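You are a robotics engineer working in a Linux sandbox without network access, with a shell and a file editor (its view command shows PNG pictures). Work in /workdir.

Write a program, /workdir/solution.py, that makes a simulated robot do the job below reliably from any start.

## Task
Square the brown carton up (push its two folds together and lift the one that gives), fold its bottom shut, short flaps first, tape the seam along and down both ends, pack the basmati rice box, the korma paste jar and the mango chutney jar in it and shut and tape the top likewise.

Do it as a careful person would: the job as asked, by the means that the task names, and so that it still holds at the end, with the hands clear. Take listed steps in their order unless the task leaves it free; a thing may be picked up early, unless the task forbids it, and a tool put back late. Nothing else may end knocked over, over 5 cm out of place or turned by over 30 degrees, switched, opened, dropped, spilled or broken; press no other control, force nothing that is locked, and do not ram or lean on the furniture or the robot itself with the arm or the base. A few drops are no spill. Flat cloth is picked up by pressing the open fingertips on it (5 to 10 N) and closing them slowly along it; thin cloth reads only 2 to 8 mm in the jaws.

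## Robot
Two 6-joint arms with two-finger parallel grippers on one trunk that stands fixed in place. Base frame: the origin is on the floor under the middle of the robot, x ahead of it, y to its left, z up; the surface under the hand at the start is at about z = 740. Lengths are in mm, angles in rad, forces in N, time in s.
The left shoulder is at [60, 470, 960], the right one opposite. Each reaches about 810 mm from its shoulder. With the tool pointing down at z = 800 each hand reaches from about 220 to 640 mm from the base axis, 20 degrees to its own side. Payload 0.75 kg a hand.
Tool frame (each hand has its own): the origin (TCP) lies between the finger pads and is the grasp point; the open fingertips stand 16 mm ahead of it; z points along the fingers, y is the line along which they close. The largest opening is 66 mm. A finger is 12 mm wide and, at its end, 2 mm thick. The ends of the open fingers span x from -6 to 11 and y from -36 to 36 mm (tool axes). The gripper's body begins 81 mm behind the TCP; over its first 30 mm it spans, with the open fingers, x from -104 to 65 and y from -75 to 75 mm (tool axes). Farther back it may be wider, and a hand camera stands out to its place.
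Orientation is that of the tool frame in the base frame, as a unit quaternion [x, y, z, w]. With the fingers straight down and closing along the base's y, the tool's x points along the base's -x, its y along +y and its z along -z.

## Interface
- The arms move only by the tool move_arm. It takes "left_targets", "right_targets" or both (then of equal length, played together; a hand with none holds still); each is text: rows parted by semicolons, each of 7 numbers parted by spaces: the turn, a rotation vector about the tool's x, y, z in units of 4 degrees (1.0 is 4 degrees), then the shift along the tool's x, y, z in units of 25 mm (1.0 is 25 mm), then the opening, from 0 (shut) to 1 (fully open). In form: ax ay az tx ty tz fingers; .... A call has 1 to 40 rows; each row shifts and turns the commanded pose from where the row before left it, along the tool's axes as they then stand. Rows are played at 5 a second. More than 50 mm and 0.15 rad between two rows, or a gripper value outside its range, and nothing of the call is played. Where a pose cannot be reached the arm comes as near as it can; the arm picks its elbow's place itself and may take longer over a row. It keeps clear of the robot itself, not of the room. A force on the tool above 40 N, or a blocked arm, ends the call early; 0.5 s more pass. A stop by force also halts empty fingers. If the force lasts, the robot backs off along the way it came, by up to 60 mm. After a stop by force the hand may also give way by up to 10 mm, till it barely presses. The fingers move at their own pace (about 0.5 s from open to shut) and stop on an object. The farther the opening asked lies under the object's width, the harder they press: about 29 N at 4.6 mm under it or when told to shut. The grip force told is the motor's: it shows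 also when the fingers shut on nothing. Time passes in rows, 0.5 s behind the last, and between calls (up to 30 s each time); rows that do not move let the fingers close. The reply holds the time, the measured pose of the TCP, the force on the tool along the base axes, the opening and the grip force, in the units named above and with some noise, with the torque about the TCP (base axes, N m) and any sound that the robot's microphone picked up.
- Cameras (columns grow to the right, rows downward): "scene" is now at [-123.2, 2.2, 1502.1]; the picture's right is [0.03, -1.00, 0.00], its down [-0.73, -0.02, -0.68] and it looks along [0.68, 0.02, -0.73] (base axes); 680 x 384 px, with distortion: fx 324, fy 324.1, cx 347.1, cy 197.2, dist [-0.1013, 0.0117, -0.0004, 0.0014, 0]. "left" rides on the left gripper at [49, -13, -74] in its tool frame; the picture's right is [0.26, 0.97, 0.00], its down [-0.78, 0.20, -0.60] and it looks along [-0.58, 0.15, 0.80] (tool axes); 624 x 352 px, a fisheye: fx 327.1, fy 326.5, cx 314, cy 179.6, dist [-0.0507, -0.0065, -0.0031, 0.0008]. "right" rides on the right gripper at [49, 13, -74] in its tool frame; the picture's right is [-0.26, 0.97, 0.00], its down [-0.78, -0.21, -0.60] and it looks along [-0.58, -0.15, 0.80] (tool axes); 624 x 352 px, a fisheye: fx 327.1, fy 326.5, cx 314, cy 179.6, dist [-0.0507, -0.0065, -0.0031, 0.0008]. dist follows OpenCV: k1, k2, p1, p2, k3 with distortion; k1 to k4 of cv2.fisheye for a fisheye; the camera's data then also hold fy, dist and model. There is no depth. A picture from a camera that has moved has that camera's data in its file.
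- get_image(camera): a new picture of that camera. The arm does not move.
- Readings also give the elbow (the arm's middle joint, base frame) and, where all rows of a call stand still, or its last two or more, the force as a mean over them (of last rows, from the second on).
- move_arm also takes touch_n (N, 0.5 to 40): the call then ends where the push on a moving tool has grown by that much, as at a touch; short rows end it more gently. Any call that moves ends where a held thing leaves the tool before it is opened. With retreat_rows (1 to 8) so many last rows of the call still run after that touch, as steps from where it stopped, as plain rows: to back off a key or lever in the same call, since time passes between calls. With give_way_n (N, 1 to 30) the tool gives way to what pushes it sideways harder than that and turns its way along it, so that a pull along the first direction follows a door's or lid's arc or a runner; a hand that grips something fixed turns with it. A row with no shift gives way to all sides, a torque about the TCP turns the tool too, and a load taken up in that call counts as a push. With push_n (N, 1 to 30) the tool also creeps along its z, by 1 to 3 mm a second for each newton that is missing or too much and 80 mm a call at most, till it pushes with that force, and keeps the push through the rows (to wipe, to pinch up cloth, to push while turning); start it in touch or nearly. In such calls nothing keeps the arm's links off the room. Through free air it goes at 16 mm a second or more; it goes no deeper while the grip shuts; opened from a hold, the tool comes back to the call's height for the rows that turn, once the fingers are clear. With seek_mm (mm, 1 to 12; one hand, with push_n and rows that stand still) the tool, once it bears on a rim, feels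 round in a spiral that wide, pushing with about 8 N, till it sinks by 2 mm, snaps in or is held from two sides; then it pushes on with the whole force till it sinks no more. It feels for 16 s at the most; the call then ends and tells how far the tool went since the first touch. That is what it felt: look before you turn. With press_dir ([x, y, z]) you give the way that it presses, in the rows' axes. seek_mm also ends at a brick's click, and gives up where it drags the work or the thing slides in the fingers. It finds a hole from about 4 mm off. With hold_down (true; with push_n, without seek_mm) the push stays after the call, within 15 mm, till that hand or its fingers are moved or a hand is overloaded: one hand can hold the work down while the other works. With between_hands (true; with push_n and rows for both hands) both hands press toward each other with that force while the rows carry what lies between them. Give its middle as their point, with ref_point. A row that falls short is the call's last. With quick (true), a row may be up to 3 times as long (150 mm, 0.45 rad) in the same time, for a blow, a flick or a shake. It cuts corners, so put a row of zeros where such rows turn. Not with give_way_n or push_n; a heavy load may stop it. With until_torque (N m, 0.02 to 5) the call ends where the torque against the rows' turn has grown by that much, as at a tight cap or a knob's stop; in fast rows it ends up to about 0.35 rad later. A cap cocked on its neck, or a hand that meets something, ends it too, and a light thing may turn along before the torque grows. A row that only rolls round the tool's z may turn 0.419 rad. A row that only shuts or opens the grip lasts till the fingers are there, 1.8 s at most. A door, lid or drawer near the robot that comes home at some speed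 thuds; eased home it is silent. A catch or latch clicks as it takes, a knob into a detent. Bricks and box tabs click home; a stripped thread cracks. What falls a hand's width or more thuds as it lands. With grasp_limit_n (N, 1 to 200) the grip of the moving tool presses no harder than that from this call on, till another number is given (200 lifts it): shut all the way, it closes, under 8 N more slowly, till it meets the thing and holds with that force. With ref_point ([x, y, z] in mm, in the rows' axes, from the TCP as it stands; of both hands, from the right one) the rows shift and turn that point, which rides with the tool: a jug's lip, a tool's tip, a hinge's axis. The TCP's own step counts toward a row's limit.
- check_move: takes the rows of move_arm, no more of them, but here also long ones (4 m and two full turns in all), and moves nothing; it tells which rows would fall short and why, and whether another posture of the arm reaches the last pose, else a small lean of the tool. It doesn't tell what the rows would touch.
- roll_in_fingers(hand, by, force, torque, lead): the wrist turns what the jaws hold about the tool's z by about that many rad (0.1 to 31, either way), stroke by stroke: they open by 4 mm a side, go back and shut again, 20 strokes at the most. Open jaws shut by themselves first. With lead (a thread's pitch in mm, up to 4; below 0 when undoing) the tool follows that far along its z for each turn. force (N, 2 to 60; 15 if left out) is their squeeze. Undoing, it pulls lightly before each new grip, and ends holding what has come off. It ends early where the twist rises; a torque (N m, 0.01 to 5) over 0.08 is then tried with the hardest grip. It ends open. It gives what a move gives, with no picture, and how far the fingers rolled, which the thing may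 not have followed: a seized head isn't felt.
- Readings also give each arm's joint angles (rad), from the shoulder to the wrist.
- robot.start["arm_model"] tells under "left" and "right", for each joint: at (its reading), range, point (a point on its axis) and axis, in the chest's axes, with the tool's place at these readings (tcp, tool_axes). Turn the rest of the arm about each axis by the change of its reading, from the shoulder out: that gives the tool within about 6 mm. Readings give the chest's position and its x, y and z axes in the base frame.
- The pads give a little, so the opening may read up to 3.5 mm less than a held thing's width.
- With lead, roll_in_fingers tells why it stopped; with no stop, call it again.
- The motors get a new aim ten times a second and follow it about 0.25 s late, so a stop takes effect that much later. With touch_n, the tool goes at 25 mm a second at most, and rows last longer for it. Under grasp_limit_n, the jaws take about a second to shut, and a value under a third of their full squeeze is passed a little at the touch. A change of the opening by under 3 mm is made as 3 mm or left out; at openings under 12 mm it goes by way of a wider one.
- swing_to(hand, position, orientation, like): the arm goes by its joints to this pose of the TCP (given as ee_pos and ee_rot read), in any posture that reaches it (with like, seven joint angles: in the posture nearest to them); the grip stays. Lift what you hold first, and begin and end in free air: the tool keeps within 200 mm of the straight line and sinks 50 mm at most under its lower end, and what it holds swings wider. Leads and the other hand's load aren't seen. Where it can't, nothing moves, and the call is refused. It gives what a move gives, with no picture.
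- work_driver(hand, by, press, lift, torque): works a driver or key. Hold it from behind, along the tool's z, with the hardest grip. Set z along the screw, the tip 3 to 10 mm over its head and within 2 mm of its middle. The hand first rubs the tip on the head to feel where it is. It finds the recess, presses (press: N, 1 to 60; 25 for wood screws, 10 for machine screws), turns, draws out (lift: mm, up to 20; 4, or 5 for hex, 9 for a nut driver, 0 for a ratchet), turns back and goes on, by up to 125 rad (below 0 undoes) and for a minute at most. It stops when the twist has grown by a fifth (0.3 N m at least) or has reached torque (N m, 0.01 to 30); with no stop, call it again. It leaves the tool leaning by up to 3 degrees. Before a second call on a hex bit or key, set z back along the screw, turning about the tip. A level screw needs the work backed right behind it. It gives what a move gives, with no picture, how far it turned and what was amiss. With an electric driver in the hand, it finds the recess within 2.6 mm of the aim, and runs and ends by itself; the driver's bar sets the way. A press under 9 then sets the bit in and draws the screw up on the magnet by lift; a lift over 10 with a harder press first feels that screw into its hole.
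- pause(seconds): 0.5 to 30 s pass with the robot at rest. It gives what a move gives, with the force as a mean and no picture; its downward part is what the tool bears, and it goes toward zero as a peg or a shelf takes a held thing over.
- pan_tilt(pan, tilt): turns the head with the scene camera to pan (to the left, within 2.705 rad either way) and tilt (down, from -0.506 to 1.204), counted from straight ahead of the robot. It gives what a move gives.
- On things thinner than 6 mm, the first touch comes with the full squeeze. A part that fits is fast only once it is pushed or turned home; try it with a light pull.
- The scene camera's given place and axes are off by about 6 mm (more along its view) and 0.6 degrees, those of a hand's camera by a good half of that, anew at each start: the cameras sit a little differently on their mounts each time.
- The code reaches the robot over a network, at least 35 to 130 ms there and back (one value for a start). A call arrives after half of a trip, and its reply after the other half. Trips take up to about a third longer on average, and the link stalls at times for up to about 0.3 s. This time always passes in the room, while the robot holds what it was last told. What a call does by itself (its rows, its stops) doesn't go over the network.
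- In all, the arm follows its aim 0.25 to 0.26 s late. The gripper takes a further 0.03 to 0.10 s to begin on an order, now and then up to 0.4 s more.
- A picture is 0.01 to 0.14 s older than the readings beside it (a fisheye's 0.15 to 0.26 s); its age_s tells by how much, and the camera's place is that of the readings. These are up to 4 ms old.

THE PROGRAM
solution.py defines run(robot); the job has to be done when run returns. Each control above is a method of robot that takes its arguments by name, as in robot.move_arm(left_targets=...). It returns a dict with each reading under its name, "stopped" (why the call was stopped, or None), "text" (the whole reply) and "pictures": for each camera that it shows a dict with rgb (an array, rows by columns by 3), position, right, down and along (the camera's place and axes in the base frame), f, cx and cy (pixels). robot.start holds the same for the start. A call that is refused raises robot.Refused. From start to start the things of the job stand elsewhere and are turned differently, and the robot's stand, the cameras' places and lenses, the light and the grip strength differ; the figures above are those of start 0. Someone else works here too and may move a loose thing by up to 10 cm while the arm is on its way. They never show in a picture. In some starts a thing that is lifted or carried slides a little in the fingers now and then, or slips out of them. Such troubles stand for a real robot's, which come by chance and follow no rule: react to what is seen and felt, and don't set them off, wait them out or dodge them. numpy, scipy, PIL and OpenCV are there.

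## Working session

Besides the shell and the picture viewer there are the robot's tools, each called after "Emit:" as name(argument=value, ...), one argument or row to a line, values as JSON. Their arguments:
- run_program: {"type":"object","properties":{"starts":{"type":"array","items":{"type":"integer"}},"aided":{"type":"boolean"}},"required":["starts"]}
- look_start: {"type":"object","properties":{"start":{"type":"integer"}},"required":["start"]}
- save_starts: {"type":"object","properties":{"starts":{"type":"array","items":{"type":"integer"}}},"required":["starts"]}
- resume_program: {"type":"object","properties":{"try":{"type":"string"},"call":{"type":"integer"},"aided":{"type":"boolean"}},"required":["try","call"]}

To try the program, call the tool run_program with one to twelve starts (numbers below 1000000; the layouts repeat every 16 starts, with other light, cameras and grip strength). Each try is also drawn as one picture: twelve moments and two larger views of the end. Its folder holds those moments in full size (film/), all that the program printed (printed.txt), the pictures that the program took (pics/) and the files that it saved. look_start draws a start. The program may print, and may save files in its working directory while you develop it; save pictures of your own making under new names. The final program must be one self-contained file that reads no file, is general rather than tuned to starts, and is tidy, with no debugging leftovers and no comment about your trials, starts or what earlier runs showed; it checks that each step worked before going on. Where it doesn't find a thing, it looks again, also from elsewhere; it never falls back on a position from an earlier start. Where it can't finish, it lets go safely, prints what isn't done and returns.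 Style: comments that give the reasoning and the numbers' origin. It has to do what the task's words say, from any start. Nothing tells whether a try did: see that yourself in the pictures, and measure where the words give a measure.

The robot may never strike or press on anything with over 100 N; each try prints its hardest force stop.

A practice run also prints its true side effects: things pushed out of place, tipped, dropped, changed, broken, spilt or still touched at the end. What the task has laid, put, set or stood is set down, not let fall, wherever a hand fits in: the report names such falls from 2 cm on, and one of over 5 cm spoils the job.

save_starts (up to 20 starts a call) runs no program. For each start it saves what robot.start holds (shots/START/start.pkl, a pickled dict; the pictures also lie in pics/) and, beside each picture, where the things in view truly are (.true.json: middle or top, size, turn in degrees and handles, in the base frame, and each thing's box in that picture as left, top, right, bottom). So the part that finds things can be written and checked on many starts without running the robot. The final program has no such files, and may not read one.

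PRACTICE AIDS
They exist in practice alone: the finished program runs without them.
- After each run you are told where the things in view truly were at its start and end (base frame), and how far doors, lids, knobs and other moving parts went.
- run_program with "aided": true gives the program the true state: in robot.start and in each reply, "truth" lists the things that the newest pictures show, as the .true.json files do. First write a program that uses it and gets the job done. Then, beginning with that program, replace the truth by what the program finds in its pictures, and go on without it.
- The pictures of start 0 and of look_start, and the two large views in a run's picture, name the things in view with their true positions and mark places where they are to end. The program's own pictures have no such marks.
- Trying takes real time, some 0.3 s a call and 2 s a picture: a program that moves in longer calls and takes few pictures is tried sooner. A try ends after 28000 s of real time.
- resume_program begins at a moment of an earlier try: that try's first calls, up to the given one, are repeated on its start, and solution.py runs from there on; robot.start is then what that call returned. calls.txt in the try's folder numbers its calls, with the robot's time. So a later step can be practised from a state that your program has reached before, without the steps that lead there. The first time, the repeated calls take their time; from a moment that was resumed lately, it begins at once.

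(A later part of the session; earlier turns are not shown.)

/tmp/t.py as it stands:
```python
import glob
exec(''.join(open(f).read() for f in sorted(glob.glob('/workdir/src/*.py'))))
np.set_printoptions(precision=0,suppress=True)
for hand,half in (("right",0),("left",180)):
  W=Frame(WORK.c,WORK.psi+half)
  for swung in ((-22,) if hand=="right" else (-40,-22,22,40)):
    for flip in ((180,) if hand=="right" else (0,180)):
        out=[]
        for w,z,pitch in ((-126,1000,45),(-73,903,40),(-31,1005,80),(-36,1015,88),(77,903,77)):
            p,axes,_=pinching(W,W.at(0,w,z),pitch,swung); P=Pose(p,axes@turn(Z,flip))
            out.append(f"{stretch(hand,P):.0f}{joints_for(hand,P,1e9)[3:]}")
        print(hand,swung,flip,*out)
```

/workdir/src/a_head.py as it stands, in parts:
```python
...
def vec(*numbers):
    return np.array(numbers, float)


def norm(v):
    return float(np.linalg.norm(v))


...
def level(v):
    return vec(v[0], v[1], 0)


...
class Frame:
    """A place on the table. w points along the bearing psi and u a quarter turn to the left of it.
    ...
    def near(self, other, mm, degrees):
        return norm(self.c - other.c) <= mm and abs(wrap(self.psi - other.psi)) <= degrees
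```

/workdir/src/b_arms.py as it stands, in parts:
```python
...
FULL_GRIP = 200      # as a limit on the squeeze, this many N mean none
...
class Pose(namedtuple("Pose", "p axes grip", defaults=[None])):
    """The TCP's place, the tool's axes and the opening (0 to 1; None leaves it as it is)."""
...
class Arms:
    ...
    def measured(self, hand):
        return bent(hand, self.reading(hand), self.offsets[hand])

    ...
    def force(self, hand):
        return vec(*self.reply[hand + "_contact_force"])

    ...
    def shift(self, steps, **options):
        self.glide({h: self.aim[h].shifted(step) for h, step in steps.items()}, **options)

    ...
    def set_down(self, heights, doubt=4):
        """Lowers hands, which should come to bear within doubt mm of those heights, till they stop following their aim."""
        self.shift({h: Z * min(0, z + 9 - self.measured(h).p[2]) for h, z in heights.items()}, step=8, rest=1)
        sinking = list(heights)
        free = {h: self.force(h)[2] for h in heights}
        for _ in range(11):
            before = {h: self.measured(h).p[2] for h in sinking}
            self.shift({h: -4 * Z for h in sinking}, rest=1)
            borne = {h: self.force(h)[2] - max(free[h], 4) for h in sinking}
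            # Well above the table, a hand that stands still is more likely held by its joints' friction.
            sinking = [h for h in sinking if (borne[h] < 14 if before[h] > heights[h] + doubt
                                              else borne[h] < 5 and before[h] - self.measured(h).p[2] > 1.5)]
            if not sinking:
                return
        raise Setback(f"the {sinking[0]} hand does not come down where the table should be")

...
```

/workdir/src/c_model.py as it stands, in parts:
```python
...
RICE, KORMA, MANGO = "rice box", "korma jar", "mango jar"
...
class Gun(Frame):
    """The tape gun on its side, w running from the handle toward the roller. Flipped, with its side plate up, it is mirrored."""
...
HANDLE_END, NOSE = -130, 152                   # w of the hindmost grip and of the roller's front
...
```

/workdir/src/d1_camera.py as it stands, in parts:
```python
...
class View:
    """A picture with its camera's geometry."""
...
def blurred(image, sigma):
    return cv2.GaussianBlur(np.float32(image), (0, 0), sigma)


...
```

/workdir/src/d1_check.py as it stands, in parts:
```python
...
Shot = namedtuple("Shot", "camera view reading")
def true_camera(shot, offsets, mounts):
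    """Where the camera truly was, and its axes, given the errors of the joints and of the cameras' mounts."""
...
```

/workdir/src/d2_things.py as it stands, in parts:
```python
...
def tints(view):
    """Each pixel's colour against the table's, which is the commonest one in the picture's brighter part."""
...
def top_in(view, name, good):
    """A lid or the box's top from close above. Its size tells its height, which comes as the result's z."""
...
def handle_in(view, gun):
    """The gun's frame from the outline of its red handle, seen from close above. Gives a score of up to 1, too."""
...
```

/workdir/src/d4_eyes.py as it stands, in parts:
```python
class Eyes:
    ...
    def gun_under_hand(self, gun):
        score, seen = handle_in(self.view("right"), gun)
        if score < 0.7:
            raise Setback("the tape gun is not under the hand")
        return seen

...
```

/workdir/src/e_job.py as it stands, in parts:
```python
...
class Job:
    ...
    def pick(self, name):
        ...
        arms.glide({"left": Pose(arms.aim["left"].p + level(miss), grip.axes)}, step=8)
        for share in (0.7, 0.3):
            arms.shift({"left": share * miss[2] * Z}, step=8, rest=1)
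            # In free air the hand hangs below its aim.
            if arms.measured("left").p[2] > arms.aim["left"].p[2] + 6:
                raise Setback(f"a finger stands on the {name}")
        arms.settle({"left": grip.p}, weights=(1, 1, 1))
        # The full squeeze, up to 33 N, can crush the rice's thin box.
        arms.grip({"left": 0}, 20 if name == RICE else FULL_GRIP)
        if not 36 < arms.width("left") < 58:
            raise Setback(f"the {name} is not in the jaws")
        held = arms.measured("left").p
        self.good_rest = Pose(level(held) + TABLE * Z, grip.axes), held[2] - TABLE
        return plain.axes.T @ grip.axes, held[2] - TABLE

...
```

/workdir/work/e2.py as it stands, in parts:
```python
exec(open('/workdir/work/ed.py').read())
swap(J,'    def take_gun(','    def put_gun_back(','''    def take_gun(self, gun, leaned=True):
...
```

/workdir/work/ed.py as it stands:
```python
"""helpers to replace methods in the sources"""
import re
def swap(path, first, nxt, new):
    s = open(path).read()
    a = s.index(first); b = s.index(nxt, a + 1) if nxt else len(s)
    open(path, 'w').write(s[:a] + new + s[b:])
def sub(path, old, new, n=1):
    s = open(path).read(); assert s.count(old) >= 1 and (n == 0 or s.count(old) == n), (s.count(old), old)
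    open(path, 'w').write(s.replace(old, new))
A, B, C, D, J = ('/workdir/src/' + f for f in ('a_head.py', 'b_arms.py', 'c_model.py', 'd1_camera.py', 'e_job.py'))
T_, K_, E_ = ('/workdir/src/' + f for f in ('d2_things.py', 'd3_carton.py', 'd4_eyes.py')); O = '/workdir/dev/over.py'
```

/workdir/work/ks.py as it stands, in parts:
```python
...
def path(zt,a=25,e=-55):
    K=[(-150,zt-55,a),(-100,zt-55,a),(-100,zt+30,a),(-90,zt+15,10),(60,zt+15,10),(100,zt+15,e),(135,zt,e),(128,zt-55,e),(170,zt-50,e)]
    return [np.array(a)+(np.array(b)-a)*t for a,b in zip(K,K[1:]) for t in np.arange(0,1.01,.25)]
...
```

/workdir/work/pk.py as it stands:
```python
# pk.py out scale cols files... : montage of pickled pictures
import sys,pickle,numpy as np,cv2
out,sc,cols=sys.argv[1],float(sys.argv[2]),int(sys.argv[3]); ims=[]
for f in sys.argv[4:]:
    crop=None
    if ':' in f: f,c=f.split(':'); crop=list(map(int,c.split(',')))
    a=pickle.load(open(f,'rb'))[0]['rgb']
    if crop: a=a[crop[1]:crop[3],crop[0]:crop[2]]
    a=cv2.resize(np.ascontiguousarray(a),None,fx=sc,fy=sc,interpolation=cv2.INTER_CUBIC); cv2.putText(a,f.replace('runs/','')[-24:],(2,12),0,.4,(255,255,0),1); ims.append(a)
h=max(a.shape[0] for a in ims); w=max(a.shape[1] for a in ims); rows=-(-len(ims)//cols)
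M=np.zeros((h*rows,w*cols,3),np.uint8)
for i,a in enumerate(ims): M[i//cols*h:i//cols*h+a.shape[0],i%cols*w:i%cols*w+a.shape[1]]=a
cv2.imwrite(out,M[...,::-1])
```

```bash
cd /workdir && python3 work/pk.py work/a.png 1.2 2 runs/174_start164/p/480s.pkl:380,100,680,384 runs/174_start164/p/483r.pkl; grep -n "def handle_in" -A32 src/d2_things.py; grep -n "def put_gun_back" -A75 src/e_job.py
```

```text
219:def handle_in(view, gun):
220-    """The gun's frame from the outline of its red handle, seen from close above. Gives a score of up to 1, too."""
221-    # The two tints' difference tells the handle, even where it pales under a lamp, from the roll's shaded side behind it.
222-    red = blurred(np.clip(0.5 + 4 * (tints(view) @ (1, -1) - 0.52), 0, 1), 1.5)
223-    # Flipped, the handle droops by 6 mm and the side plate covers 10 mm of it.
224-    front, top, mirror = (HANDLE_W[1] - 10, HANDLE_TOP - 9, (-1, 1, 1)) if gun.flipped else (HANDLE_W[1], HANDLE_TOP - 3, 1)
225-    inner, outer = (np.vstack([patch(HANDLE_U + vec(-1, 1) * (HANDLE_HALF + more), np.linspace(front - 80, front - 6, 12), top),
226-                               patch(HANDLE_U + np.linspace(-6, 6, 12), front + more, top)]) * mirror for more in (-1.5, 1.5))
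227-    fit, (x, y, psi, _) = climb(lambda places: shows(view, red, inner, places) - shows(view, red, outer, places),
228-                                lattice((*gun.c[:2], gun.psi, 0), (44, 44, 16, 0), (22, 22, 8, 0)), (2, 2, 2, 6))
229-    return fit, Gun((x, y), psi, gun.flipped)
230-
231-
232-def roller_in(view, axes, roller, along):
233-    """The held gun's roller: a small black end beside the foot of a band of tape. Gives a score of about 1, too.
234-
235-    Between the flat pads the gun can slide along itself, by so many mm at most, and swing along the roller's axle.
236-    """
237-    tape = coloured(tints(view), ORANGE)
238-    dark = np.minimum(cv2.morphologyEx(np.log(view.rgb[..., 0] + 20), cv2.MORPH_BLACKHAT, np.ones((9, 9))), 1.2)
239-    band = np.linspace(-18, 18, 5)
240-    parts = ((dark, np.vstack([arc(7, 27, count=8), arc(3, 27, count=4)])), (-0.5 * dark, arc(12, 41, count=8)),
241-             (0.3 * tape, patch(0, (-6, 2, 8), band)), (-0.3 * tape, patch(0, (18, 22), band)))
242-
243-    def score(shifts):
244-        return sum(view.sample(image, roller + points @ axes.T + (shifts @ axes.T[1:])[:, None]).mean(-1)
245-                   for image, points in parts) - ((shifts / (5 * along, 70)) ** 2).sum(1)
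246-
247-    fit, best = climb(score, lattice((0, 0), (along, 40), (along // 2, 20)), (2, 2), 2)
248-    return fit, roller + best @ axes.T[1:]
249-
250-
251-def room_in(view, name, goods):
791:    def put_gun_back(self):
792-        arms, rest = self.arms, self.gun_rest
793-        arms.swing({"right": rest.shifted(200 * Z)}, step=25, spin=6)
794-        arms.glide({"right": rest.shifted(30 * Z)}, step=12, rest=1)
795-        arms.settle({"right": rest.p})
796-        arms.set_down({"right": rest.p[2]})
797-        arms.grip({"right": 0.8})
798-        self.gun_rest = None
799-        arms.shift({"right": 150 * Z}, step=15)
800-        arms.put_at("right", HOME["right"])
801-
802-    def turn_gun_over(self, gun):
803-        """Held by the handle's end, the gun hangs nose down, to within 30 degrees for the pads' friction.
804-
805-        Turned half round with the hand, it is laid back on an arc about its nose.
806-        """
807-        arms, home, length = self.arms, self.gun_home, NOSE - HANDLE_END
808-        self.take_gun(gun, leaned=False)
809-        self.gun_rest = None
810-
811-        def on_arc(angle, up=0):
812-            p = home.at(HANDLE_U, NOSE - length * sin(angle), TABLE + 32 * sin(angle) + length * cos(angle) + up)
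813-            return within_reach("right", Pose(p, turn(Z, home.psi) @ LEANED))
814-
815-        arms.glide({"right": arms.raised("right", TABLE + length + 40)}, step=12)
816-        arms.swing({"right": on_arc(22, 45)}, step=15, spin=5)
817-        arms.glide({"right": [on_arc(angle) for angle in range(30, 91, 10)]}, step=10, rest=1)
818-        arms.let_go({"right": 0.8})
819-        arms.shift({"right": 150 * Z}, step=15)
820-        arms.put_at("right", HOME["right"])
821-
822-    def tidy_gun(self):
823-        """The gun shifts in the jaws at work and may slip out of them: it is set right if it lies far off or awkwardly.
824-
825-        Only from straight above does the hand reach a handle that points any way.
826-        """
827-        gun = self.eyes.gun()
828-        handy = 8 < self.slant_of(gun) < 65
829-        if gun.flipped:
830-            self.turn_gun_over(gun)
831-        elif handy and gun.near(self.gun_home, 32, 18):
832-            self.gun_moved = False
833-        else:
834-            self.take_gun(gun, leaned=handy)
835-            self.put_gun_back()
836-
837-    def gun_pose(self, frame, u, w, z, tilt):
838-        """The hand's pose for a place of the roller, the gun's nose tilted from straight down toward the left end."""
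839-        nose = -Z * cos(tilt) + frame.u * sin(tilt)
840-        axes = tool_axes(frame.w, np.cross(frame.w, nose)) @ turn(Y, GUN_LEAN)
841-        return self.gun_in_reach(frame, Pose(frame.at(u, w, z) - axes @ self.roller, axes))
842-
843-    def gun_in_reach(self, frame, pose):
844-        return within_reach("right", pose, frame.u, FULL_STRETCH - 4, self.roller)
845-
846-    def roller_at(self, frame):
847-        pose = self.arms.measured("right")
848-        return frame.local(pose.p + pose.axes @ self.roller)
849-
850-    def roll(self, frame, u=0, w=0, z=0, tilt=0, yaw=0, push=0, step=5, rest=0):
851-        """Shifts the roller and turns the gun about it; with push, pressing down with so many N all the way."""
852-        arms, aim = self.arms, self.arms.aim["right"]
853-        goal = aim.turned(aim.axes @ ROLLER_AXLE, tilt, self.roller).turned(Z, yaw, self.roller)
854-        goal = self.gun_in_reach(frame, goal.shifted(u * frame.u + w * frame.w + z * Z))
855-        pressing = dict(push_n=push, press_dir=(-aim.axes[2]).tolist()) if push else {}
856-        arms.glide({"right": goal}, step=step, spin=3, rest=rest, **pressing)
857-        if push:
858-            # The robot has crept by an untold way; the push takes an aim some 8 mm under the hand.
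859-            arms.aim["right"] = arms.aim["right"].shifted(Z * (arms.measured("right").p[2] - 8 - goal.p[2]))
860-
861-    def roller_on_end(self, frame, end, push):
862-        """Pressed on an end wall (1: left, -1: right), the gun swings in the jaws.
863-
864-        Gives the roller's true w and z, and how much farther the hand must aim to press with push N. The
865-        hand's lag behind its aim, less 4 mm for friction, is a surer gauge of that than the force's reading.
866-        """
```

View /workdir/work/a.png

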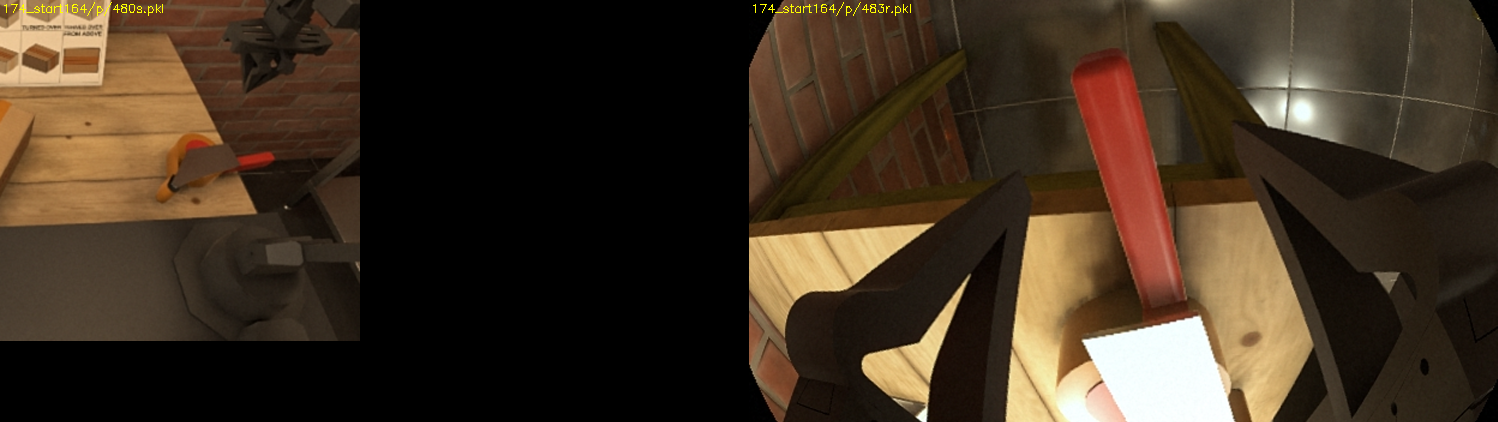

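```bash
cd /workdir && cat work/t.py | head -30; cat work/chk.py | head -30; grep -n "def true_camera" -A14 src/d1*.py; grep -n "def gun_in" -A28 src/d2_things.py
```

```text
exec(open('/workdir/work/dry.py').read())
exec(open('/workdir/dev/e.py').read())
def Bot(r):
    b=Dry('066',173); b.fresh=list(b.T); b.show=lambda *a:0; return b
def brief(*a): pass
run(None); print('ok')
import glob
for f in sorted(glob.glob('/workdir/src/*.py')): exec(open(f).read())
for x in (390,450,520,575):
  for y in (-450,-620):
    for psi in (0,25):
      g=Gun((x,y),psi); o=[]
      for up in (0,60,200):
        p=Pose(g.at(HANDLE_U,-50,TABLE+17.5-TIP*LEANED[2,2]+up),turn(Z,psi)@LEANED)
        o.append(round(angle_between(p.axes,within_reach('right',p,limit=FULL_STRETCH-10,pivot=TIP*Z).axes)))
      if any(o): print(x,y,psi,o)
src/d1_check.py:20:def true_camera(shot, offsets, mounts):
src/d1_check.py-21-    """Where the camera truly was, and its axes, given the errors of the joints and of the cameras' mounts."""
src/d1_check.py-22-    view, mount = shot.view, mounts[shot.camera]
src/d1_check.py-23-    eye, axes = view.eye + view.axes @ mount[:3], view.axes @ Rotation.from_rotvec(np.radians(mount[3:])).as_matrix()
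src/d1_check.py-24-    if shot.camera == "scene":
src/d1_check.py-25-        return eye, axes
src/d1_check.py-26-    hand = bent(shot.camera, shot.reading, offsets[shot.camera])
src/d1_check.py-27-    spin = hand.axes @ shot.reading.axes.T
src/d1_check.py-28-    return hand.p + spin @ (eye - shot.reading.p), spin @ axes
src/d1_check.py-29-
src/d1_check.py-30-
src/d1_check.py-31-def surface_with(frame):
src/d1_check.py-32-    """A grid over the table's top and the flat carton on it, whose top rises from 7 to 12.5 mm."""
src/d1_check.py-33-    x, y = np.mgrid[270:720:1.25, -680:640:1.25]
src/d1_check.py-34-    flat = np.dstack([x, y, 0 * x])
192:def gun_in(view):
193-    """The tape gun as it lies: a red handle, and a red hub in an orange roll. Gives a score of up to 1, too."""
194-    tint = tints(view)
195-    red, orange = coloured(tint, RED), coloured(tint, ORANGE)
196-    along = np.linspace(*HANDLE_W, 12)[1:-1]
197-    handle = [(red, patch(HANDLE_U + vec(-6, 6), along, HANDLE_TOP - 8)), (-red, patch(HANDLE_U + vec(-24, 24), along, HANDLE_TOP - 16))]
198-
199-    def roll(*span):
200-        return [(red / 2, arc(32, TABLE + 55, *span, middle=ROLL)), (orange / 2, arc(46, TABLE + 55, *span, middle=ROLL))]
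201-
202-    spots = lattice((480, -400, 0, 0), (330, 400, 0, 0), (47, 57, 0, 0))
203-    reddest = spots[np.argsort(-shows(view, red, arc(5, HANDLE_TOP - 8, count=4), spots))[:300]]
204-    handles = np.vstack([reddest + (0, 0, psi, 0) for psi in range(-180, 180, 5)])
205-
206-    def fit(flipped):
207-        mirror = vec(-1 if flipped else 1, 1, 1)
208-        # The side plate leaves a quarter of the roll in sight, and hides the hub's middle.
209-        parts = handle + (roll(45, 135) + [(-red, arc(14, TABLE + 55, middle=ROLL))] if flipped else roll(0, 360))
210-        places = handles.copy()
211-        places[:, :2] -= turned([vec(HANDLE_U, along.mean(), 0) * mirror], handles)[:, 0, :2]
212-        score, (x, y, psi, _) = climb(lambda at: sum(shows(view, image, points * mirror, at) for image, points in parts) / 2,
213-                                      places, (4, 4, 3, 0), 3)
214-        return score, Gun((x, y), psi, flipped)
215-
216-    return max(fit(False), fit(True), key=lambda found: found[0])
217-
218-
219-def handle_in(view, gun):
220-    """The gun's frame from the outline of its red handle, seen from close above. Gives a score of up to 1, too."""
```

```bash
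cd /workdir && cat > work/lib.py <<'EOF'
import glob,pickle,os,warnings
warnings.simplefilter('ignore')
for f in sorted(glob.glob('/workdir/src/*.py')): exec(open(f).read())
np.set_printoptions(precision=1,suppress=True,linewidth=200)
def revive(o):
    if isinstance(o, dict): return globals()[o['_t']](*map(revive, o['a'])) if '_t' in o else {k: revive(v) for k, v in o.items()}
    if type(o) in (list, tuple): return type(o)(map(revive, o))
    return o
def load(f,scale=1):
    p,T,reply,note=pickle.load(open(f,'rb')); d=f.split('/p/')[0]
    st=pickle.load(open(max(glob.glob(d+'/state/*.pkl'),key=lambda x:int(os.path.basename(x)[:-4])),'rb'))
    cam={'s':'scene','l':'left','r':'right'}[f[-5]]; v=View(p,scale)
    rd=Pose(vec(*reply[cam+'_ee_pos']),Rotation.from_quat(reply[cam+'_ee_rot']).as_matrix()) if cam!='scene' else None
    v.eye,v.axes=true_camera(Shot(cam,v,rd),*st['cal'])
    return v,{t['name']:t for t in T or []},revive(note)
EOF
cat > /tmp/t.py <<'EOF'
exec(open('/workdir/work/lib.py').read())
v,T,n=load('runs/174_start164/p/483r.pkl'); g=n['args'][0]; g=Gun(g.c,g.psi,True)
s,h=handle_in(v,g); print(s,h.c,h.psi,g.c,g.psi,T.get('red tape gun'))
red = blurred(np.clip(0.5 + 4 * (tints(v) @ (1, -1) - 0.52), 0, 1), 1.5)
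cv2.imwrite('work/a.png',(red*255).astype('uint8'))
t=tints(v); print([(t[y,x]*100) for x,y in ((295,70),(310,130),(325,190),(340,240),(250,250),(400,200),(400,60))])
EOF
python3 /tmp/t.py
```

```text
0.64030993 [ 337.5 -569.9    0. ] 99.5 [ 330.6 -569.6    0. ] 100.75 {'name': 'red tape gun', 'centre': [335.0, -569.0, 767.0], 'size': [307.0, 125.0, 58.0], 'yaw': 100.0, 'tilt': 174, 'foot_top_z': [721.0, 812.0], 'handles': [[334.0, -664.0, 758.0]]}
[array([92.4, -2.1], dtype=float32), array([ 76.2, -11.4], dtype=float32), array([ 56.9, -14.3], dtype=float32), array([ 39.2, -14.9], dtype=float32), array([1.4, 6.9], dtype=float32), array([0.9, 0.6], dtype=float32), array([ -7.3, -21.7], dtype=float32)]
```

View /workdir/work/a.png

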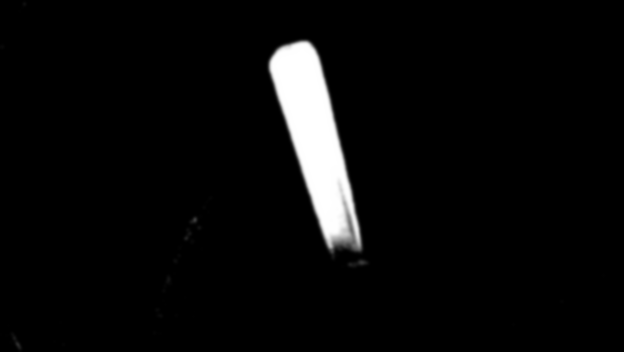

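```bash
cd /workdir && cat > /tmp/t.py <<'EOF'
exec(open('/workdir/work/lib.py').read())
G=[];R=[];J=[]
for f in sorted(glob.glob('runs/17[14]_*/p/*[rl].pkl')):
    n=pickle.load(open(f,'rb'))[3]
    if n.get('what')=='gun hover' and '164' not in f:
        v,T,n=load(f); g=n['args'][0]; g=Gun(g.c,g.psi); s,h=handle_in(v,g); G.append((round(float(s),2),round(norm(h.c-g.c)),f[5:]))
    if n.get('what')=='good':
        v,T,n=load(f); name,g=n['args']; s,h=top_in(v,name,g); (R if name==RICE else J).append((round(float(s),2),round(norm(level(h.p-g.p))),f[5:]))
for L in (G,R,J): print(len(L),sorted(L)[:7])
EOF
python3 /tmp/t.py; for s in 164 171; do W=150 ./sl $s 3 4 174 | grep -v "^ \[[0-9]*\] [lr] \[" | grep "goods\|good_under" | cut -c1-75;  W=150 ./sl $s 2 2 174 | grep "goods" | cut -c1-75; done;  W=200 ./sl 167 4 4 174 | head -14 | cut -c1-130
```

```text
41 [(0.94, 11, '171_start149/p/450r.pkl'), (0.94, 13, '174_start158/p/204r.pkl'), (0.94, 13, '174_start158/p/421r.pkl'), (0.94, 14, '171_start158/p/419r.pkl'), (0.95, 12, '174_start170/p/384r.pkl'), (0.95, 13, '171_start158/p/202r.pkl'), (0.95, 13, '171_start159/p/220r.pkl')]
45 [(0.03, 16, '174_start171/p/067l.pkl'), (0.17, 40, '171_start152/p/349l.pkl'), (0.18, 33, '174_start164/p/067l.pkl'), (0.41, 33, '171_start162/p/045l.pkl'), (0.68, 4, '174_start165/p/088l.pkl'), (0.69, 6, '174_start166/p/046l.pkl'), (0.71, 4, '171_start160/p/089l.pkl')]
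77 [(1.23, 4, '174_start168/p/045l.pkl'), (1.26, 3, '174_start164/p/045l.pkl'), (1.26, 12, '171_start156/p/350l.pkl'), (1.28, 2, '171_start158/p/045l.pkl'), (1.28, 3, '171_start159/p/045l.pkl'), (1.28, 8, '174_start168/p/363l.pkl'), (1.29, 3, '174_start158/p/045l.pkl')]
!! [67] the rice box is not under the hand :: good_under_hand:1171 < pick:1
 [84] goods 0.3s: r [520.5 234. 0. ] -14 err [1.5 5. ] -0 z 773 tilt 0 | k 
 [62] goods 0.3s: r [577.2 160.5 0. ] -11 err [1.2 6.5] 1 z 773 tilt 0 | k 
!! [67] the rice box is not under the hand :: good_under_hand:1171 < pick:1
 [84] goods 0.3s: r [563.8 33.5 0. ] 40 err [2.8 -3.5] 1 z 773 tilt 0 | k [
 [62] goods 0.3s: r [508.5 91. 0. ] 36 err [1.5 -5. ] -0 z 773 tilt 0 | k [
== 4 make_room @82 t=150 real 231
 [85] room 0.1s: 
 [86] l [560 45 974] e[-4 2 -12] F[-13 11 -3] w65.8 | (395,-205) 0 
 [87] l [561 48 847] e[-4 4 -10] F[-11 9 2] w65.8 | (395,-205) -0 lw=2
 [88] l [565 44 846] e[-2 4 -11] F[-17 15 1] w65.8 | (395,-205) -0 lw=2
 [89] good_under_hand 0.4s: r [566.5 39.8 -2.8] 41 err [6.5 -1.2] -1 z 773 tilt 0
 [90] l [561 44 847] e[-2 4 -11] F[-16 14 0] w65.8 | (395,-205) 0 lw=2
 [91] l [563 42 815] e[-1 2 -6] F[3 -3 4] w65.8 | (395,-205) 0 lw=2
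 [92] l [562 42 799] e[-1 3 -5] F[3 -2 4] w65.8 | (395,-205) 0 lw=2
 [93] l [561 43 793] e[-2 2 -5] F[3 -2 2] w65.8 | (395,-205) 0 lw=2
 [94] l [561 43 791] e[-2 1 -6] F[-5 4 6] w55.4 | (395,-205) 0 lw=2
 [95] l [557 47 872] e[-6 5 -43] F[4 -3 -9] w47.5 | (395,-205) 0 lw=2
 [96] l [269 190 903] e[1 2 -12] F[9 -8 -6] w47.4 | 
 [97] l [269 190 865] e[1 2 -2] F[1 -2 1] w47.4 | 
```

```bash
cd /workdir && for r in 171 174; do echo $r; for f in runs/${r}_*/log.txt; do awk '/good_under_hand.*: r /{f=1;next} f&&/ w[0-9]/{match($0,/ w[0-9.]+/); w=substr($0,RSTART+2,RLENGTH-2)+0; if(w<63){printf "%s ", w; if(++k==2){printf "| "; f=0;k=0}}}' $f; done; echo; done; sed -n '92,96p' runs/174_start167/calls.txt | cut -c1-250
```

```text
171
47.2 46.4 | 44.6 44.6 | 46.9 46.5 | 44.2 44.2 | 44.6 44.6 | 44.6 44.6 | 45 45 | 44.6 44.6 | 44.7 44.7 | 44.7 44.7 | 44.3 44 | 42.2 42.2 | 41.5 41.5 | 44.7 44.7 | 44.7 44.7 | 45.4 45.2 | 44.5 44.5 | 45.3 45.1 | 44.9 44.9 | 44 43.8 | 
174
44.9 44.9 | 44.9 44.9 | 45 45 | 45.2 45.2 | 44.9 44.9 | 45.1 45.1 | 47 46.6 | 45.1 45.1 | 52.8 47.1 | 44.8 44.8 | 55.4 47.5 | 44.9 44.9 | 47.2 46.8 | 45 45 | 46.2 46.1 | 45 45 | 44.9 44.9 | 54.1 47.7 | 45.1 45.1 | 44.9 44.9 | 44.9 44.9 | 
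92 163.0 s move_arm
93 164.0 s move_arm
94 166.2 s move_arm
95 171.7 s move_arm
96 177.5 s move_arm
```

```bash
cd /workdir && grep -n "set_down(" src/*.py; cat > /tmp/e.py <<'EOF'
exec(open('/workdir/work/ed.py').read())
sub(B,'''        self.shift({h: Z * min(0, z + 9 - self.measured(h).p[2]) for h, z in heights.items()}, step=8, rest=1)
        sinking = list(heights)
        free = {h: self.force(h)[2] for h in heights}
''','''        sinking, free = list(heights), {h: self.force(h)[2] for h in heights}
        self.shift({h: Z * min(0, z + 9 - self.measured(h).p[2]) for h, z in heights.items()}, step=8, rest=1)
''')
sub(J,'20 if name == RICE else FULL_GRIP','24 if name == RICE else FULL_GRIP')
sub(E_,'''        if score < 0.7:
''','''        # Glare can hide the handle's front, a third of its outline; then the sides do if both cameras agree.
        if score < (0.5 if seen.near(gun, 18, 5) else 0.7):
''')
EOF
python3 /tmp/e.py; python3 - <<'EOF'
import pickle,glob
for d in sorted(glob.glob('/workdir/runs/171_*')):
    m=0
    for f in glob.glob(d+'/p/*s.pkl'):
        r=pickle.load(open(f,'rb'))[2]
        if 41<r['left_width']<47.5 and r['left_grip_force']>5: print(d[-3:],r['left_width'],r['left_grip_force'],end='; ')
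EOF
```

```text
src/b_arms.py:250:    def set_down(self, heights, doubt=4):
src/e_job.py:235:        arms.set_down({"left": foot.p[2] + height})
src/e_job.py:422:        arms.set_down({h: beside(h).p[2] + 2 for h in hands})
src/e_job.py:442:        arms.set_down({h: pose.p[2] for h, pose in on_top(frame, 0).items()})
src/e_job.py:545:        arms.set_down({"right": stand[2] + 12}, doubt=13)
src/e_job.py:796:        arms.set_down({"right": rest.p[2]})
149 44.6 32.8; 149 45.6 32.5; 152 43.6 32.4; 152 43.6 32.6; 152 44.2 32.7; 154 45.3 5.4; 154 44.6 32.3; 155 44.6 22.4; 155 43.7 21.6; 155 44.0 21.3; 156 43.5 24.2; 156 44.7 24.0; 156 43.2 20.8; 157 44.0 32.1; 157 43.4 32.3; 157 43.4 33.1; 158 43.7 31.9; 158 43.4 32.6; 158 41.5 31.2; 159 44.2 31.8; 159 44.7 32.8; 159 43.7 31.8; 160 45.9 30.8; 160 44.5 32.5; 161 44.9 21.8; 161 43.6 21.7; 161 43.6 21.0; 
```

```bash
cd /workdir && cat > /tmp/e.py <<'EOF'
exec(open('/workdir/work/ed.py').read())
sub(B,'''        sinking, free = list(heights), {h: self.force(h)[2] for h in heights}
        self.shift({h: Z * min(0, z + 9 - self.measured(h).p[2]) for h, z in heights.items()}, step=8, rest=1)
''','''        self.shift({h: Z * min(0, z + 9 - self.measured(h).p[2]) for h, z in heights.items()}, step=8, rest=1)
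        sinking, friction = list(heights), {h: np.clip(self.force(h)[2], 4, 7) for h in heights}
''')
sub(B,'- max(free[h], 4) for','- friction[h] for')
EOF
python3 /tmp/e.py; ./bld from=174_start164@478 last=23 patience=2
```

```text
(no output)
```

Emit:
resume_program(
  try="174_start164",
  call=478,
  aided=true,
)

```text
start 164: the program ran to its end; ended at 1090 s after 28 calls; force stops 0; side effects: none; picture: runs/177_start164/film.png
truly, at the start (base frame, mm): brown carton middle [416.0, -123.0, 742.0], turned -95.0 degrees; basmati rice box middle [576.0, 154.0, 773.0], turned -12.0 degrees; brown carton inside top [372.0, -120.0, 818.0], turned -95.0 degrees; korma paste jar middle [304.0, 58.0, 773.0], turned 22.0 degrees; mango chutney jar middle [403.0, 205.0, 773.0], turned -109.0 degrees; lid middle [403.0, 205.0, 802.0], turned -109.0 degrees; lid middle [304.0, 58.0, 802.0], turned 22.0 degrees; brown carton front bottom flap middle [328.0, -116.0, 742.0], turned to 0.0 degrees (shut 90.0, open 0.0); brown carton left bottom flap middle [335.0, -81.0, 748.0], turned to 0.0 degrees (shut 90.0, open 0.0); brown carton back bottom flap middle [314.0, -265.0, 751.0], turned to 0.0 degrees (shut 90.0, open 0.0); brown carton left wall middle [419.0, -89.0, 748.0], turned to 2.0 degrees (shut 90.0, open 0.0); brown carton back wall middle [403.0, -273.0, 751.0], turned to 178.0 degrees (shut 90.0, open 0.0); brown carton left top flap middle [504.0, -96.0, 748.0], turned to 0.0 degrees (shut 90.0, open 0.0); brown carton front top flap middle [504.0, -131.0, 742.0], turned to 0.0 degrees (shut 90.0, open 0.0); brown carton back top flap middle [491.0, -281.0, 751.0], turned to 0.0 degrees (shut 90.0, open 0.0); gold star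 middle [395.0, 345.0, 777.0], turned -90.0 degrees
truly, at the end (base frame, mm): brown carton middle [392.0, 11.0, 792.0], turned -30.0 degrees; basmati rice box middle [290.0, -18.0, 780.0], turned -110.0 degrees; brown carton inside top [353.0, -55.0, 748.0], turned -30.0 degrees; korma paste jar middle [351.0, -89.0, 776.0], turned -39.0 degrees; mango chutney jar middle [365.0, -17.0, 776.0], turned -16.0 degrees; wooden bead middle [330.0, 468.0, 752.0], turned 90.0 degrees; wooden bead middle [330.0, 406.0, 752.0], turned 90.0 degrees; wooden bead middle [330.0, 530.0, 752.0], turned 90.0 degrees; wooden bead middle [392.0, 437.0, 752.0], turned 90.0 degrees; wooden bead middle [392.0, 499.0, 752.0], turned 90.0 degrees; gold star middle [395.0, 345.0, 777.0], turned -90.0 degrees; red tape gun middle [429.0, -532.0, 769.0], turned 23.0 degrees; white candle middle [482.0, 463.0, 773.0], turned 90.0 degrees; red candle middle [482.0, 508.0, 773.0], turned 90.0 degrees; white candle middle [482.0, 418.0, 773.0], turned 90.0 degrees; red candle middle [482.0, 373.0, 773.0], turned 90.0 degrees
truly, parts that move: brown carton front bottom flap turns from 90 (shut) to 0 (open) degrees: 0 at the start, 0 to 90.6 on the way, 90 at the end; brown carton left bottom flap turns from 90 (shut) to 0 (open) degrees: 0 at the start, 0 to 149.7 on the way, 89.7 at the end; brown carton back bottom flap turns from 90 (shut) to 0 (open) degrees: 0 at the start, -2.5 to 90.6 on the way, 90 at the end; brown carton left wall turns from 90 (shut) to 0 (open) degrees: 2 at the start, 2 to 135 on the way, 87.5 at the end; brown carton back wall turns from 90 (shut) to 0 (open) degrees: 178 at the start, 45 to 178 on the way, 92.5 at the end; brown carton left top flap turns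 from 90 (shut) to 0 (open) degrees: 0 at the start, -75.7 to 110.4 on the way, 90 at the end; brown carton front top flap turns from 90 (shut) to 0 (open) degrees: 0 at the start, -73.9 to 90.3 on the way, 90.3 at the end; brown carton back top flap turns from 90 (shut) to 0 (open) degrees: 0 at the start, -76.7 to 90.4 on the way, 90.2 at the end
```

```bash
cd /workdir && head -50 runs/177*/log.txt | sed 's/\[ \+/[/g; s/  \+/ /g' | cut -c1-130
```

```text
-- @478
 carton score 508.92
 [479] carton 1.1s: upright [357.4 -54.7] psi 60.3 sh 90 flaps [90 90 90 90 90 90 90 90] | err [0.1 2.5] 0.4 true sh 88 [90 90 90 
== 21 tidy_gun @478 t=1032 real 969
 tape gun score 0.93
 [480] gun 0.4s: [330.6 -569.6] 101 err [-4.4 -0.6] 1
 [481] r [334 -696 962] e[-5 4 -5] F[-6 5 -1] w59.0 | (356,-57) 60 t1 
 [482] r [337 -699 825] e[-1 1 -2] F[0 0 4] w59.0 | (356,-57) 60 t1 
 [483] gun_under_hand 0.3s: [338.1 -572.4] 100 err [3.1 -3.4] -0
 [484] r [342 -715 808] e[-4 4 -4] F[-7 4 2] w59.0 | (356,-57) 60 t1 
 [485] r [347 -719 807] e[-3 4 -5] F[-5 5 2] w59.0 | (356,-57) 60 t1 
 [486] r [341 -704 758] e[-5 3 -9] F[5 -6 -4] w59.0 | (356,-57) 60 t1 
 [487] r [342 -704 758] e[-5 3 -9] F[4 -4 0] w22.2 | (356,-57) 60 t1 
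 [488] r [343 -705 950] e[-4 3 -17] F[2 -2 -8] w21.8 | est [-356 -688 -39] true [-259 -418 -130]
 [489] r [346 -707 1044] e[-1 0 -18] F[3 -2 -8] w21.8 | (356,-57) 60 t1 
 [490] r [438 -577 1035] e[-2 -2 -18] F[10 -5 -2] w21.8 | (356,-57) 60 t1 
 [491] r [453 -523 1041] e[-1 0 -18] F[10 -4 -2] w21.8 | (356,-57) 60 t1 
 >>[492] right hand out of reach, approached as far as the arm can: row 29 (row 29: the arm would meet the robot's body; short by 
 [492] r [294 -556 854] e[13 3 82] F[1 1 2] w21.8 | (356,-57) 60 t1 
tidy_gun: an arm fell short of its way
!! [492] an arm fell short of its way :: play:292 < glide:306 < turn_gun_over:2056 < tidy_gun:2069
 [494] l [302 469 1056] e[2 -1 -4] F[8 -1 3] w65.9 | (356,-57) 60 t1 
 [495] r [294 -557 853] e[0 0 -1] F[-1 -1 0] w39.7 | (356,-57) 60 t1 
 [496] r [292 -556 1033] e[-2 0 -7] F[-1 -1 -4] w39.7 | (356,-57) 60 t1 
 [497] l [302 469 1056] e[2 -1 -4] F[7 0 2] w65.9 | 
 [498] r [298 -470 1055] e[4 86 15] F[-5 -1 -5] w39.7 | 
-- @498
 carton score 505.96
 [499] carton 0.5s: upright [358.1 -55.1] psi 60.5 sh 90 flaps [90 90 90 90 90 90 90 90] | err [-0.7 2.5] 0.6 true sh 88 [90 90 90
== 22 tidy_gun @498 t=1081 real 1009
 tape gun score 0.70
 [500] gun 0.3s: [425.7 -526.2] 17 err [-3.3 5.8] -6
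-- @500
 carton score 507.49
 [501] carton 0.3s: upright [358.1 -55.1] psi 60.5 sh 90 flaps [90 90 90 90 90 90 90 90] | err [-0.7 2.5] 0.6 true sh 88 [90 90 90
 [502] goods 0.0s: 
 [504] r [525 -172 897] e[-4 -3 -8] F[-12 -8 -1] w65.8 | (356,-57) 60 t0 
 [506] r [302 -469 1056] e[-227 -300 151] F[7 1 3] w65.8 | 
 [506] tape_on 0.2s: (np.float64(1.0), 68, 68)
== 23 note_tape @500 t=1090 real 1017
-- @506
== done @ 506 real 1017
```

```bash
cd /workdir && cat > /tmp/e.py <<'EOF'
exec(open('/workdir/work/ed.py').read())
sub(J,'''        Turned half round with the hand, it is laid back on an arc about its nose.
        """
        arms, home, length = self.arms, self.gun_home, NOSE - HANDLE_END
''','''        Turned half round with the hand, it is laid back on an arc about its nose, so far out that the wrist clears the shoulder.
        """
        arms, length = self.arms, NOSE - HANDLE_END
        home = Frame((max(self.gun_home.c[0], 465), self.gun_home.c[1]), self.gun_home.psi)
''')
EOF
python3 /tmp/e.py; ./bld patience=99 loud=tape:1
```

```text
(no output)
```

Emit:
run_program(
  starts=[162,173,174,175,176,177,178,179,180,181,182,183],
  aided=true,
)

```text
start 162: the program ran to its end; ended at 1081 s after 498 calls; force stops 0; side effects: none; picture: runs/178_start162/film.png
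truly, at the start (base frame, mm): brown carton middle [401.0, -248.0, 742.0], turned -102.0 degrees; basmati rice box middle [400.0, 43.0, 773.0], turned 103.0 degrees; brown carton inside top [357.0, -239.0, 818.0], turned -102.0 degrees; korma paste jar middle [312.0, 194.0, 773.0], turned 125.0 degrees; mango chutney jar middle [545.0, 93.0, 773.0], turned -130.0 degrees; lid middle [312.0, 194.0, 802.0], turned 125.0 degrees; lid middle [545.0, 93.0, 802.0], turned -130.0 degrees; gold star middle [395.0, 245.0, 777.0], turned -90.0 degrees; brown carton left bottom flap middle [325.0, -196.0, 748.0], turned to 0.0 degrees (shut 90.0, open 0.0); brown carton left wall middle [408.0, -214.0, 748.0], turned to 2.0 degrees (shut 90.0, open 0.0); brown carton front bottom flap middle [314.0, -229.0, 742.0], turned to 0.0 degrees (shut 90.0, open 0.0); red candle middle [482.0, 273.0, 773.0], turned 90.0 degrees; brown carton left top flap middle [491.0, -232.0, 748.0], turned to 0.0 degrees (shut 90.0, open 0.0); wooden bead middle [330.0, 306.0, 752.0], turned 90.0 degrees; brown carton front top flap middle [487.0, -267.0, 742.0], turned to 0.0 degrees (shut 90.0, open 0.0); white candle middle [527.0, 273.0, 773.0], turned 90.0 degrees
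truly, at the end (base frame, mm): brown carton middle [397.0, 8.0, 792.0], turned -32.0 degrees; wooden bead middle [330.0, 430.0, 752.0], turned 90.0 degrees; wooden bead middle [330.0, 368.0, 752.0], turned 90.0 degrees; wooden bead middle [392.0, 399.0, 752.0], turned 90.0 degrees; red candle middle [482.0, 408.0, 773.0], turned 90.0 degrees; wooden bead middle [392.0, 337.0, 752.0], turned 90.0 degrees; wooden bead middle [330.0, 306.0, 752.0], turned 90.0 degrees; white candle middle [482.0, 363.0, 773.0], turned 90.0 degrees; red tree stand middle [435.0, 610.0, 855.0], turned -90.0 degrees; red candle middle [527.0, 408.0, 773.0], turned 90.0 degrees; white candle middle [482.0, 318.0, 773.0], turned 90.0 degrees; red tape gun middle [465.0, -614.0, 769.0], turned 9.0 degrees; gold star middle [395.0, 245.0, 777.0], turned -91.0 degrees; red candle middle [527.0, 363.0, 773.0], turned 90.0 degrees; red candle middle [482.0, 273.0, 773.0], turned 90.0 degrees; candle holder middle [505.0, 340.0, 748.0], turned -90.0 degrees
truly, parts that move: brown carton left bottom flap turns from 90 (shut) to 0 (open) degrees: 0 at the start, 0 to 149.9 on the way, 89.7 at the end; brown carton left wall turns from 90 (shut) to 0 (open) degrees: 2 at the start, 2 to 135 on the way, 89.9 at the end; brown carton front bottom flap turns from 90 (shut) to 0 (open) degrees: 0 at the start, 0 to 90.5 on the way, 90 at the end; brown carton left top flap turns from 90 (shut) to 0 (open) degrees: 0 at the start, -74.1 to 105.5 on the way, 90 at the end; brown carton front top flap turns from 90 (shut) to 0 (open) degrees: 0 at the start, -77.4 to 90.3 on the way, 90.3 at the end; brown carton back bottom flap turns from 90 (shut) to 0 (open) degrees: 0 at the start, -3 to 90.5 on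 the way, 90 at the end; brown carton back wall turns from 90 (shut) to 0 (open) degrees: 178 at the start, 45 to 178 on the way, 90.1 at the end; brown carton back top flap turns from 90 (shut) to 0 (open) degrees: 0 at the start, -76.6 to 90.9 on the way, 90.2 at the end

start 173: the program ran to its end; ended at 975 s after 444 calls; force stops 0; side effects: none; picture: runs/178_start173/film.png
truly, at the start (base frame, mm): brown carton middle [445.0, -55.0, 742.0], turned -90.0 degrees; basmati rice box middle [524.0, 259.0, 773.0], turned -13.0 degrees; brown carton inside top [400.0, -55.0, 818.0], turned -90.0 degrees; korma paste jar middle [334.0, 209.0, 773.0], turned 10.0 degrees; mango chutney jar middle [411.0, 149.0, 773.0], turned 102.0 degrees; lid middle [334.0, 209.0, 802.0], turned 10.0 degrees; lid middle [411.0, 149.0, 802.0], turned 102.0 degrees; brown carton front bottom flap middle [356.0, -55.0, 742.0], turned to 0.0 degrees (shut 90.0, open 0.0); brown carton left bottom flap middle [360.0, -20.0, 748.0], turned to 0.0 degrees (shut 90.0, open 0.0); brown carton back bottom flap middle [356.0, -205.0, 751.0], turned to 0.0 degrees (shut 90.0, open 0.0); brown carton left wall middle [445.0, -20.0, 748.0], turned to 2.0 degrees (shut 90.0, open 0.0); brown carton back wall middle [445.0, -205.0, 751.0], turned to 178.0 degrees (shut 90.0, open 0.0); brown carton left top flap middle [530.0, -20.0, 748.0], turned to 0.0 degrees (shut 90.0, open 0.0); brown carton front top flap middle [534.0, -55.0, 742.0], turned to 0.0 degrees (shut 90.0, open 0.0); gold star middle [445.0, 395.0, 777.0], turned -90.0 degrees; brown carton back top flap middle [534.0, -205.0, 751.0], turned to 0.0 degrees (shut 90.0, open 0.0)
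truly, at the end (base frame, mm): brown carton middle [392.0, 15.0, 792.0], turned -32.0 degrees; wooden bead middle [380.0, 456.0, 752.0], turned 90.0 degrees; wooden bead middle [380.0, 518.0, 752.0], turned 90.0 degrees; gold star middle [445.0, 395.0, 777.0], turned -90.0 degrees; wooden bead middle [380.0, 580.0, 752.0], turned 90.0 degrees; wooden bead middle [442.0, 487.0, 752.0], turned 90.0 degrees; red tape gun middle [462.0, -472.0, 769.0], turned 9.0 degrees; wooden bead middle [442.0, 549.0, 752.0], turned 90.0 degrees; white candle middle [532.0, 468.0, 773.0], turned 90.0 degrees; white candle middle [532.0, 513.0, 773.0], turned 90.0 degrees; red candle middle [532.0, 423.0, 773.0], turned 90.0 degrees; red candle middle [532.0, 558.0, 773.0], turned 90.0 degrees; white candle middle [577.0, 468.0, 773.0], turned 90.0 degrees; red candle middle [577.0, 513.0, 773.0], turned 90.0 degrees; white candle middle [577.0, 423.0, 773.0], turned 90.0 degrees; candle holder middle [555.0, 490.0, 748.0], turned -90.0 degrees
truly, parts that move: brown carton front bottom flap turns from 90 (shut) to 0 (open) degrees: 0 at the start, -0.6 to 90.6 on the way, 90 at the end; brown carton left bottom flap turns from 90 (shut) to 0 (open) degrees: 0 at the start, 0 to 150.5 on the way, 90 at the end; brown carton back bottom flap turns from 90 (shut) to 0 (open) degrees: 0 at the start, -2.9 to 90.6 on the way, 90 at the end; brown carton left wall turns from 90 (shut) to 0 (open) degrees: 2 at the start, 2 to 135 on the way, 88.3 at the end; brown carton back wall turns from 90 (shut) to 0 (open) degrees: 178 at the start, 45 to 178 on the way, 91.7 at the end; brown carton left top flap turns from 90 (shut) to 0 (open) degrees: 0 at the start, -73.1 to 109.5 on the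 way, 90 at the end; brown carton front top flap turns from 90 (shut) to 0 (open) degrees: 0 at the start, -75.8 to 90.3 on the way, 90.3 at the end; brown carton back top flap turns from 90 (shut) to 0 (open) degrees: 0 at the start, -78.4 to 90.4 on the way, 90.2 at the end

start 174: the program ran to its end; ended at 1055 s after 482 calls; force stops 0; side effects: none; picture: runs/178_start174/film.png
truly, at the start (base frame, mm): brown carton middle [445.0, -105.0, 742.0], turned -90.0 degrees; basmati rice box middle [484.0, 146.0, 773.0], turned 132.0 degrees; brown carton inside top [400.0, -105.0, 818.0], turned -90.0 degrees; korma paste jar middle [313.0, 103.0, 773.0], turned 172.0 degrees; mango chutney jar middle [619.0, 138.0, 773.0], turned -79.0 degrees; lid middle [313.0, 103.0, 802.0], turned 172.0 degrees; brown carton left bottom flap middle [360.0, -70.0, 748.0], turned to 0.0 degrees (shut 90.0, open 0.0); brown carton front bottom flap middle [356.0, -105.0, 742.0], turned to 0.0 degrees (shut 90.0, open 0.0); brown carton left wall middle [445.0, -70.0, 748.0], turned to 2.0 degrees (shut 90.0, open 0.0); brown carton back bottom flap middle [356.0, -255.0, 751.0], turned to 0.0 degrees (shut 90.0, open 0.0); brown carton back wall middle [445.0, -255.0, 751.0], turned to 178.0 degrees (shut 90.0, open 0.0); brown carton left top flap middle [530.0, -70.0, 748.0], turned to 0.0 degrees (shut 90.0, open 0.0); gold star middle [445.0, 345.0, 777.0], turned -90.0 degrees; brown carton front top flap middle [534.0, -105.0, 742.0], turned to 0.0 degrees (shut 90.0, open 0.0); lid middle [619.0, 138.0, 802.0], turned -79.0 degrees; brown carton back top flap middle [534.0, -255.0, 751.0], turned to 0.0 degrees (shut 90.0, open 0.0)
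truly, at the end (base frame, mm): brown carton middle [394.0, 16.0, 792.0], turned -32.0 degrees; wooden bead middle [380.0, 468.0, 752.0], turned 90.0 degrees; wooden bead middle [380.0, 530.0, 752.0], turned 90.0 degrees; wooden bead middle [380.0, 406.0, 752.0], turned 90.0 degrees; wooden bead middle [442.0, 499.0, 752.0], turned 90.0 degrees; wooden bead middle [442.0, 437.0, 752.0], turned 90.0 degrees; red tape gun middle [466.0, -520.0, 769.0], turned 10.0 degrees; gold star middle [445.0, 345.0, 777.0], turned -90.0 degrees; white candle middle [532.0, 463.0, 773.0], turned 90.0 degrees; red candle middle [532.0, 508.0, 773.0], turned 90.0 degrees; white candle middle [532.0, 418.0, 773.0], turned 90.0 degrees; red candle middle [532.0, 373.0, 773.0], turned 90.0 degrees; red candle middle [577.0, 463.0, 773.0], turned 90.0 degrees; red candle middle [577.0, 508.0, 773.0], turned 90.0 degrees; white candle middle [577.0, 418.0, 773.0], turned 90.0 degrees; candle holder middle [555.0, 440.0, 748.0], turned -90.0 degrees
truly, parts that move: brown carton left bottom flap turns from 90 (shut) to 0 (open) degrees: 0 at the start, 0 to 151.9 on the way, 90 at the end; brown carton front bottom flap turns from 90 (shut) to 0 (open) degrees: 0 at the start, 0 to 90.6 on the way, 90 at the end; brown carton left wall turns from 90 (shut) to 0 (open) degrees: 2 at the start, 2 to 135 on the way, 88.2 at the end; brown carton back bottom flap turns from 90 (shut) to 0 (open) degrees: 0 at the start, -2.8 to 90.6 on the way, 90 at the end; brown carton back wall turns from 90 (shut) to 0 (open) degrees: 178 at the start, 45 to 178 on the way, 91.8 at the end; brown carton left top flap turns from 90 (shut) to 0 (open) degrees: 0 at the start, -73.2 to 109.8 on the way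, 90 at the end; brown carton front top flap turns from 90 (shut) to 0 (open) degrees: 0 at the start, -75.4 to 90.3 on the way, 90.3 at the end; brown carton back top flap turns from 90 (shut) to 0 (open) degrees: 0 at the start, -79 to 90.4 on the way, 90.2 at the end

start 175: the program ran to its end; ended at 1085 s after 479 calls; force stops 0; side effects: none; picture: runs/178_start175/film.png
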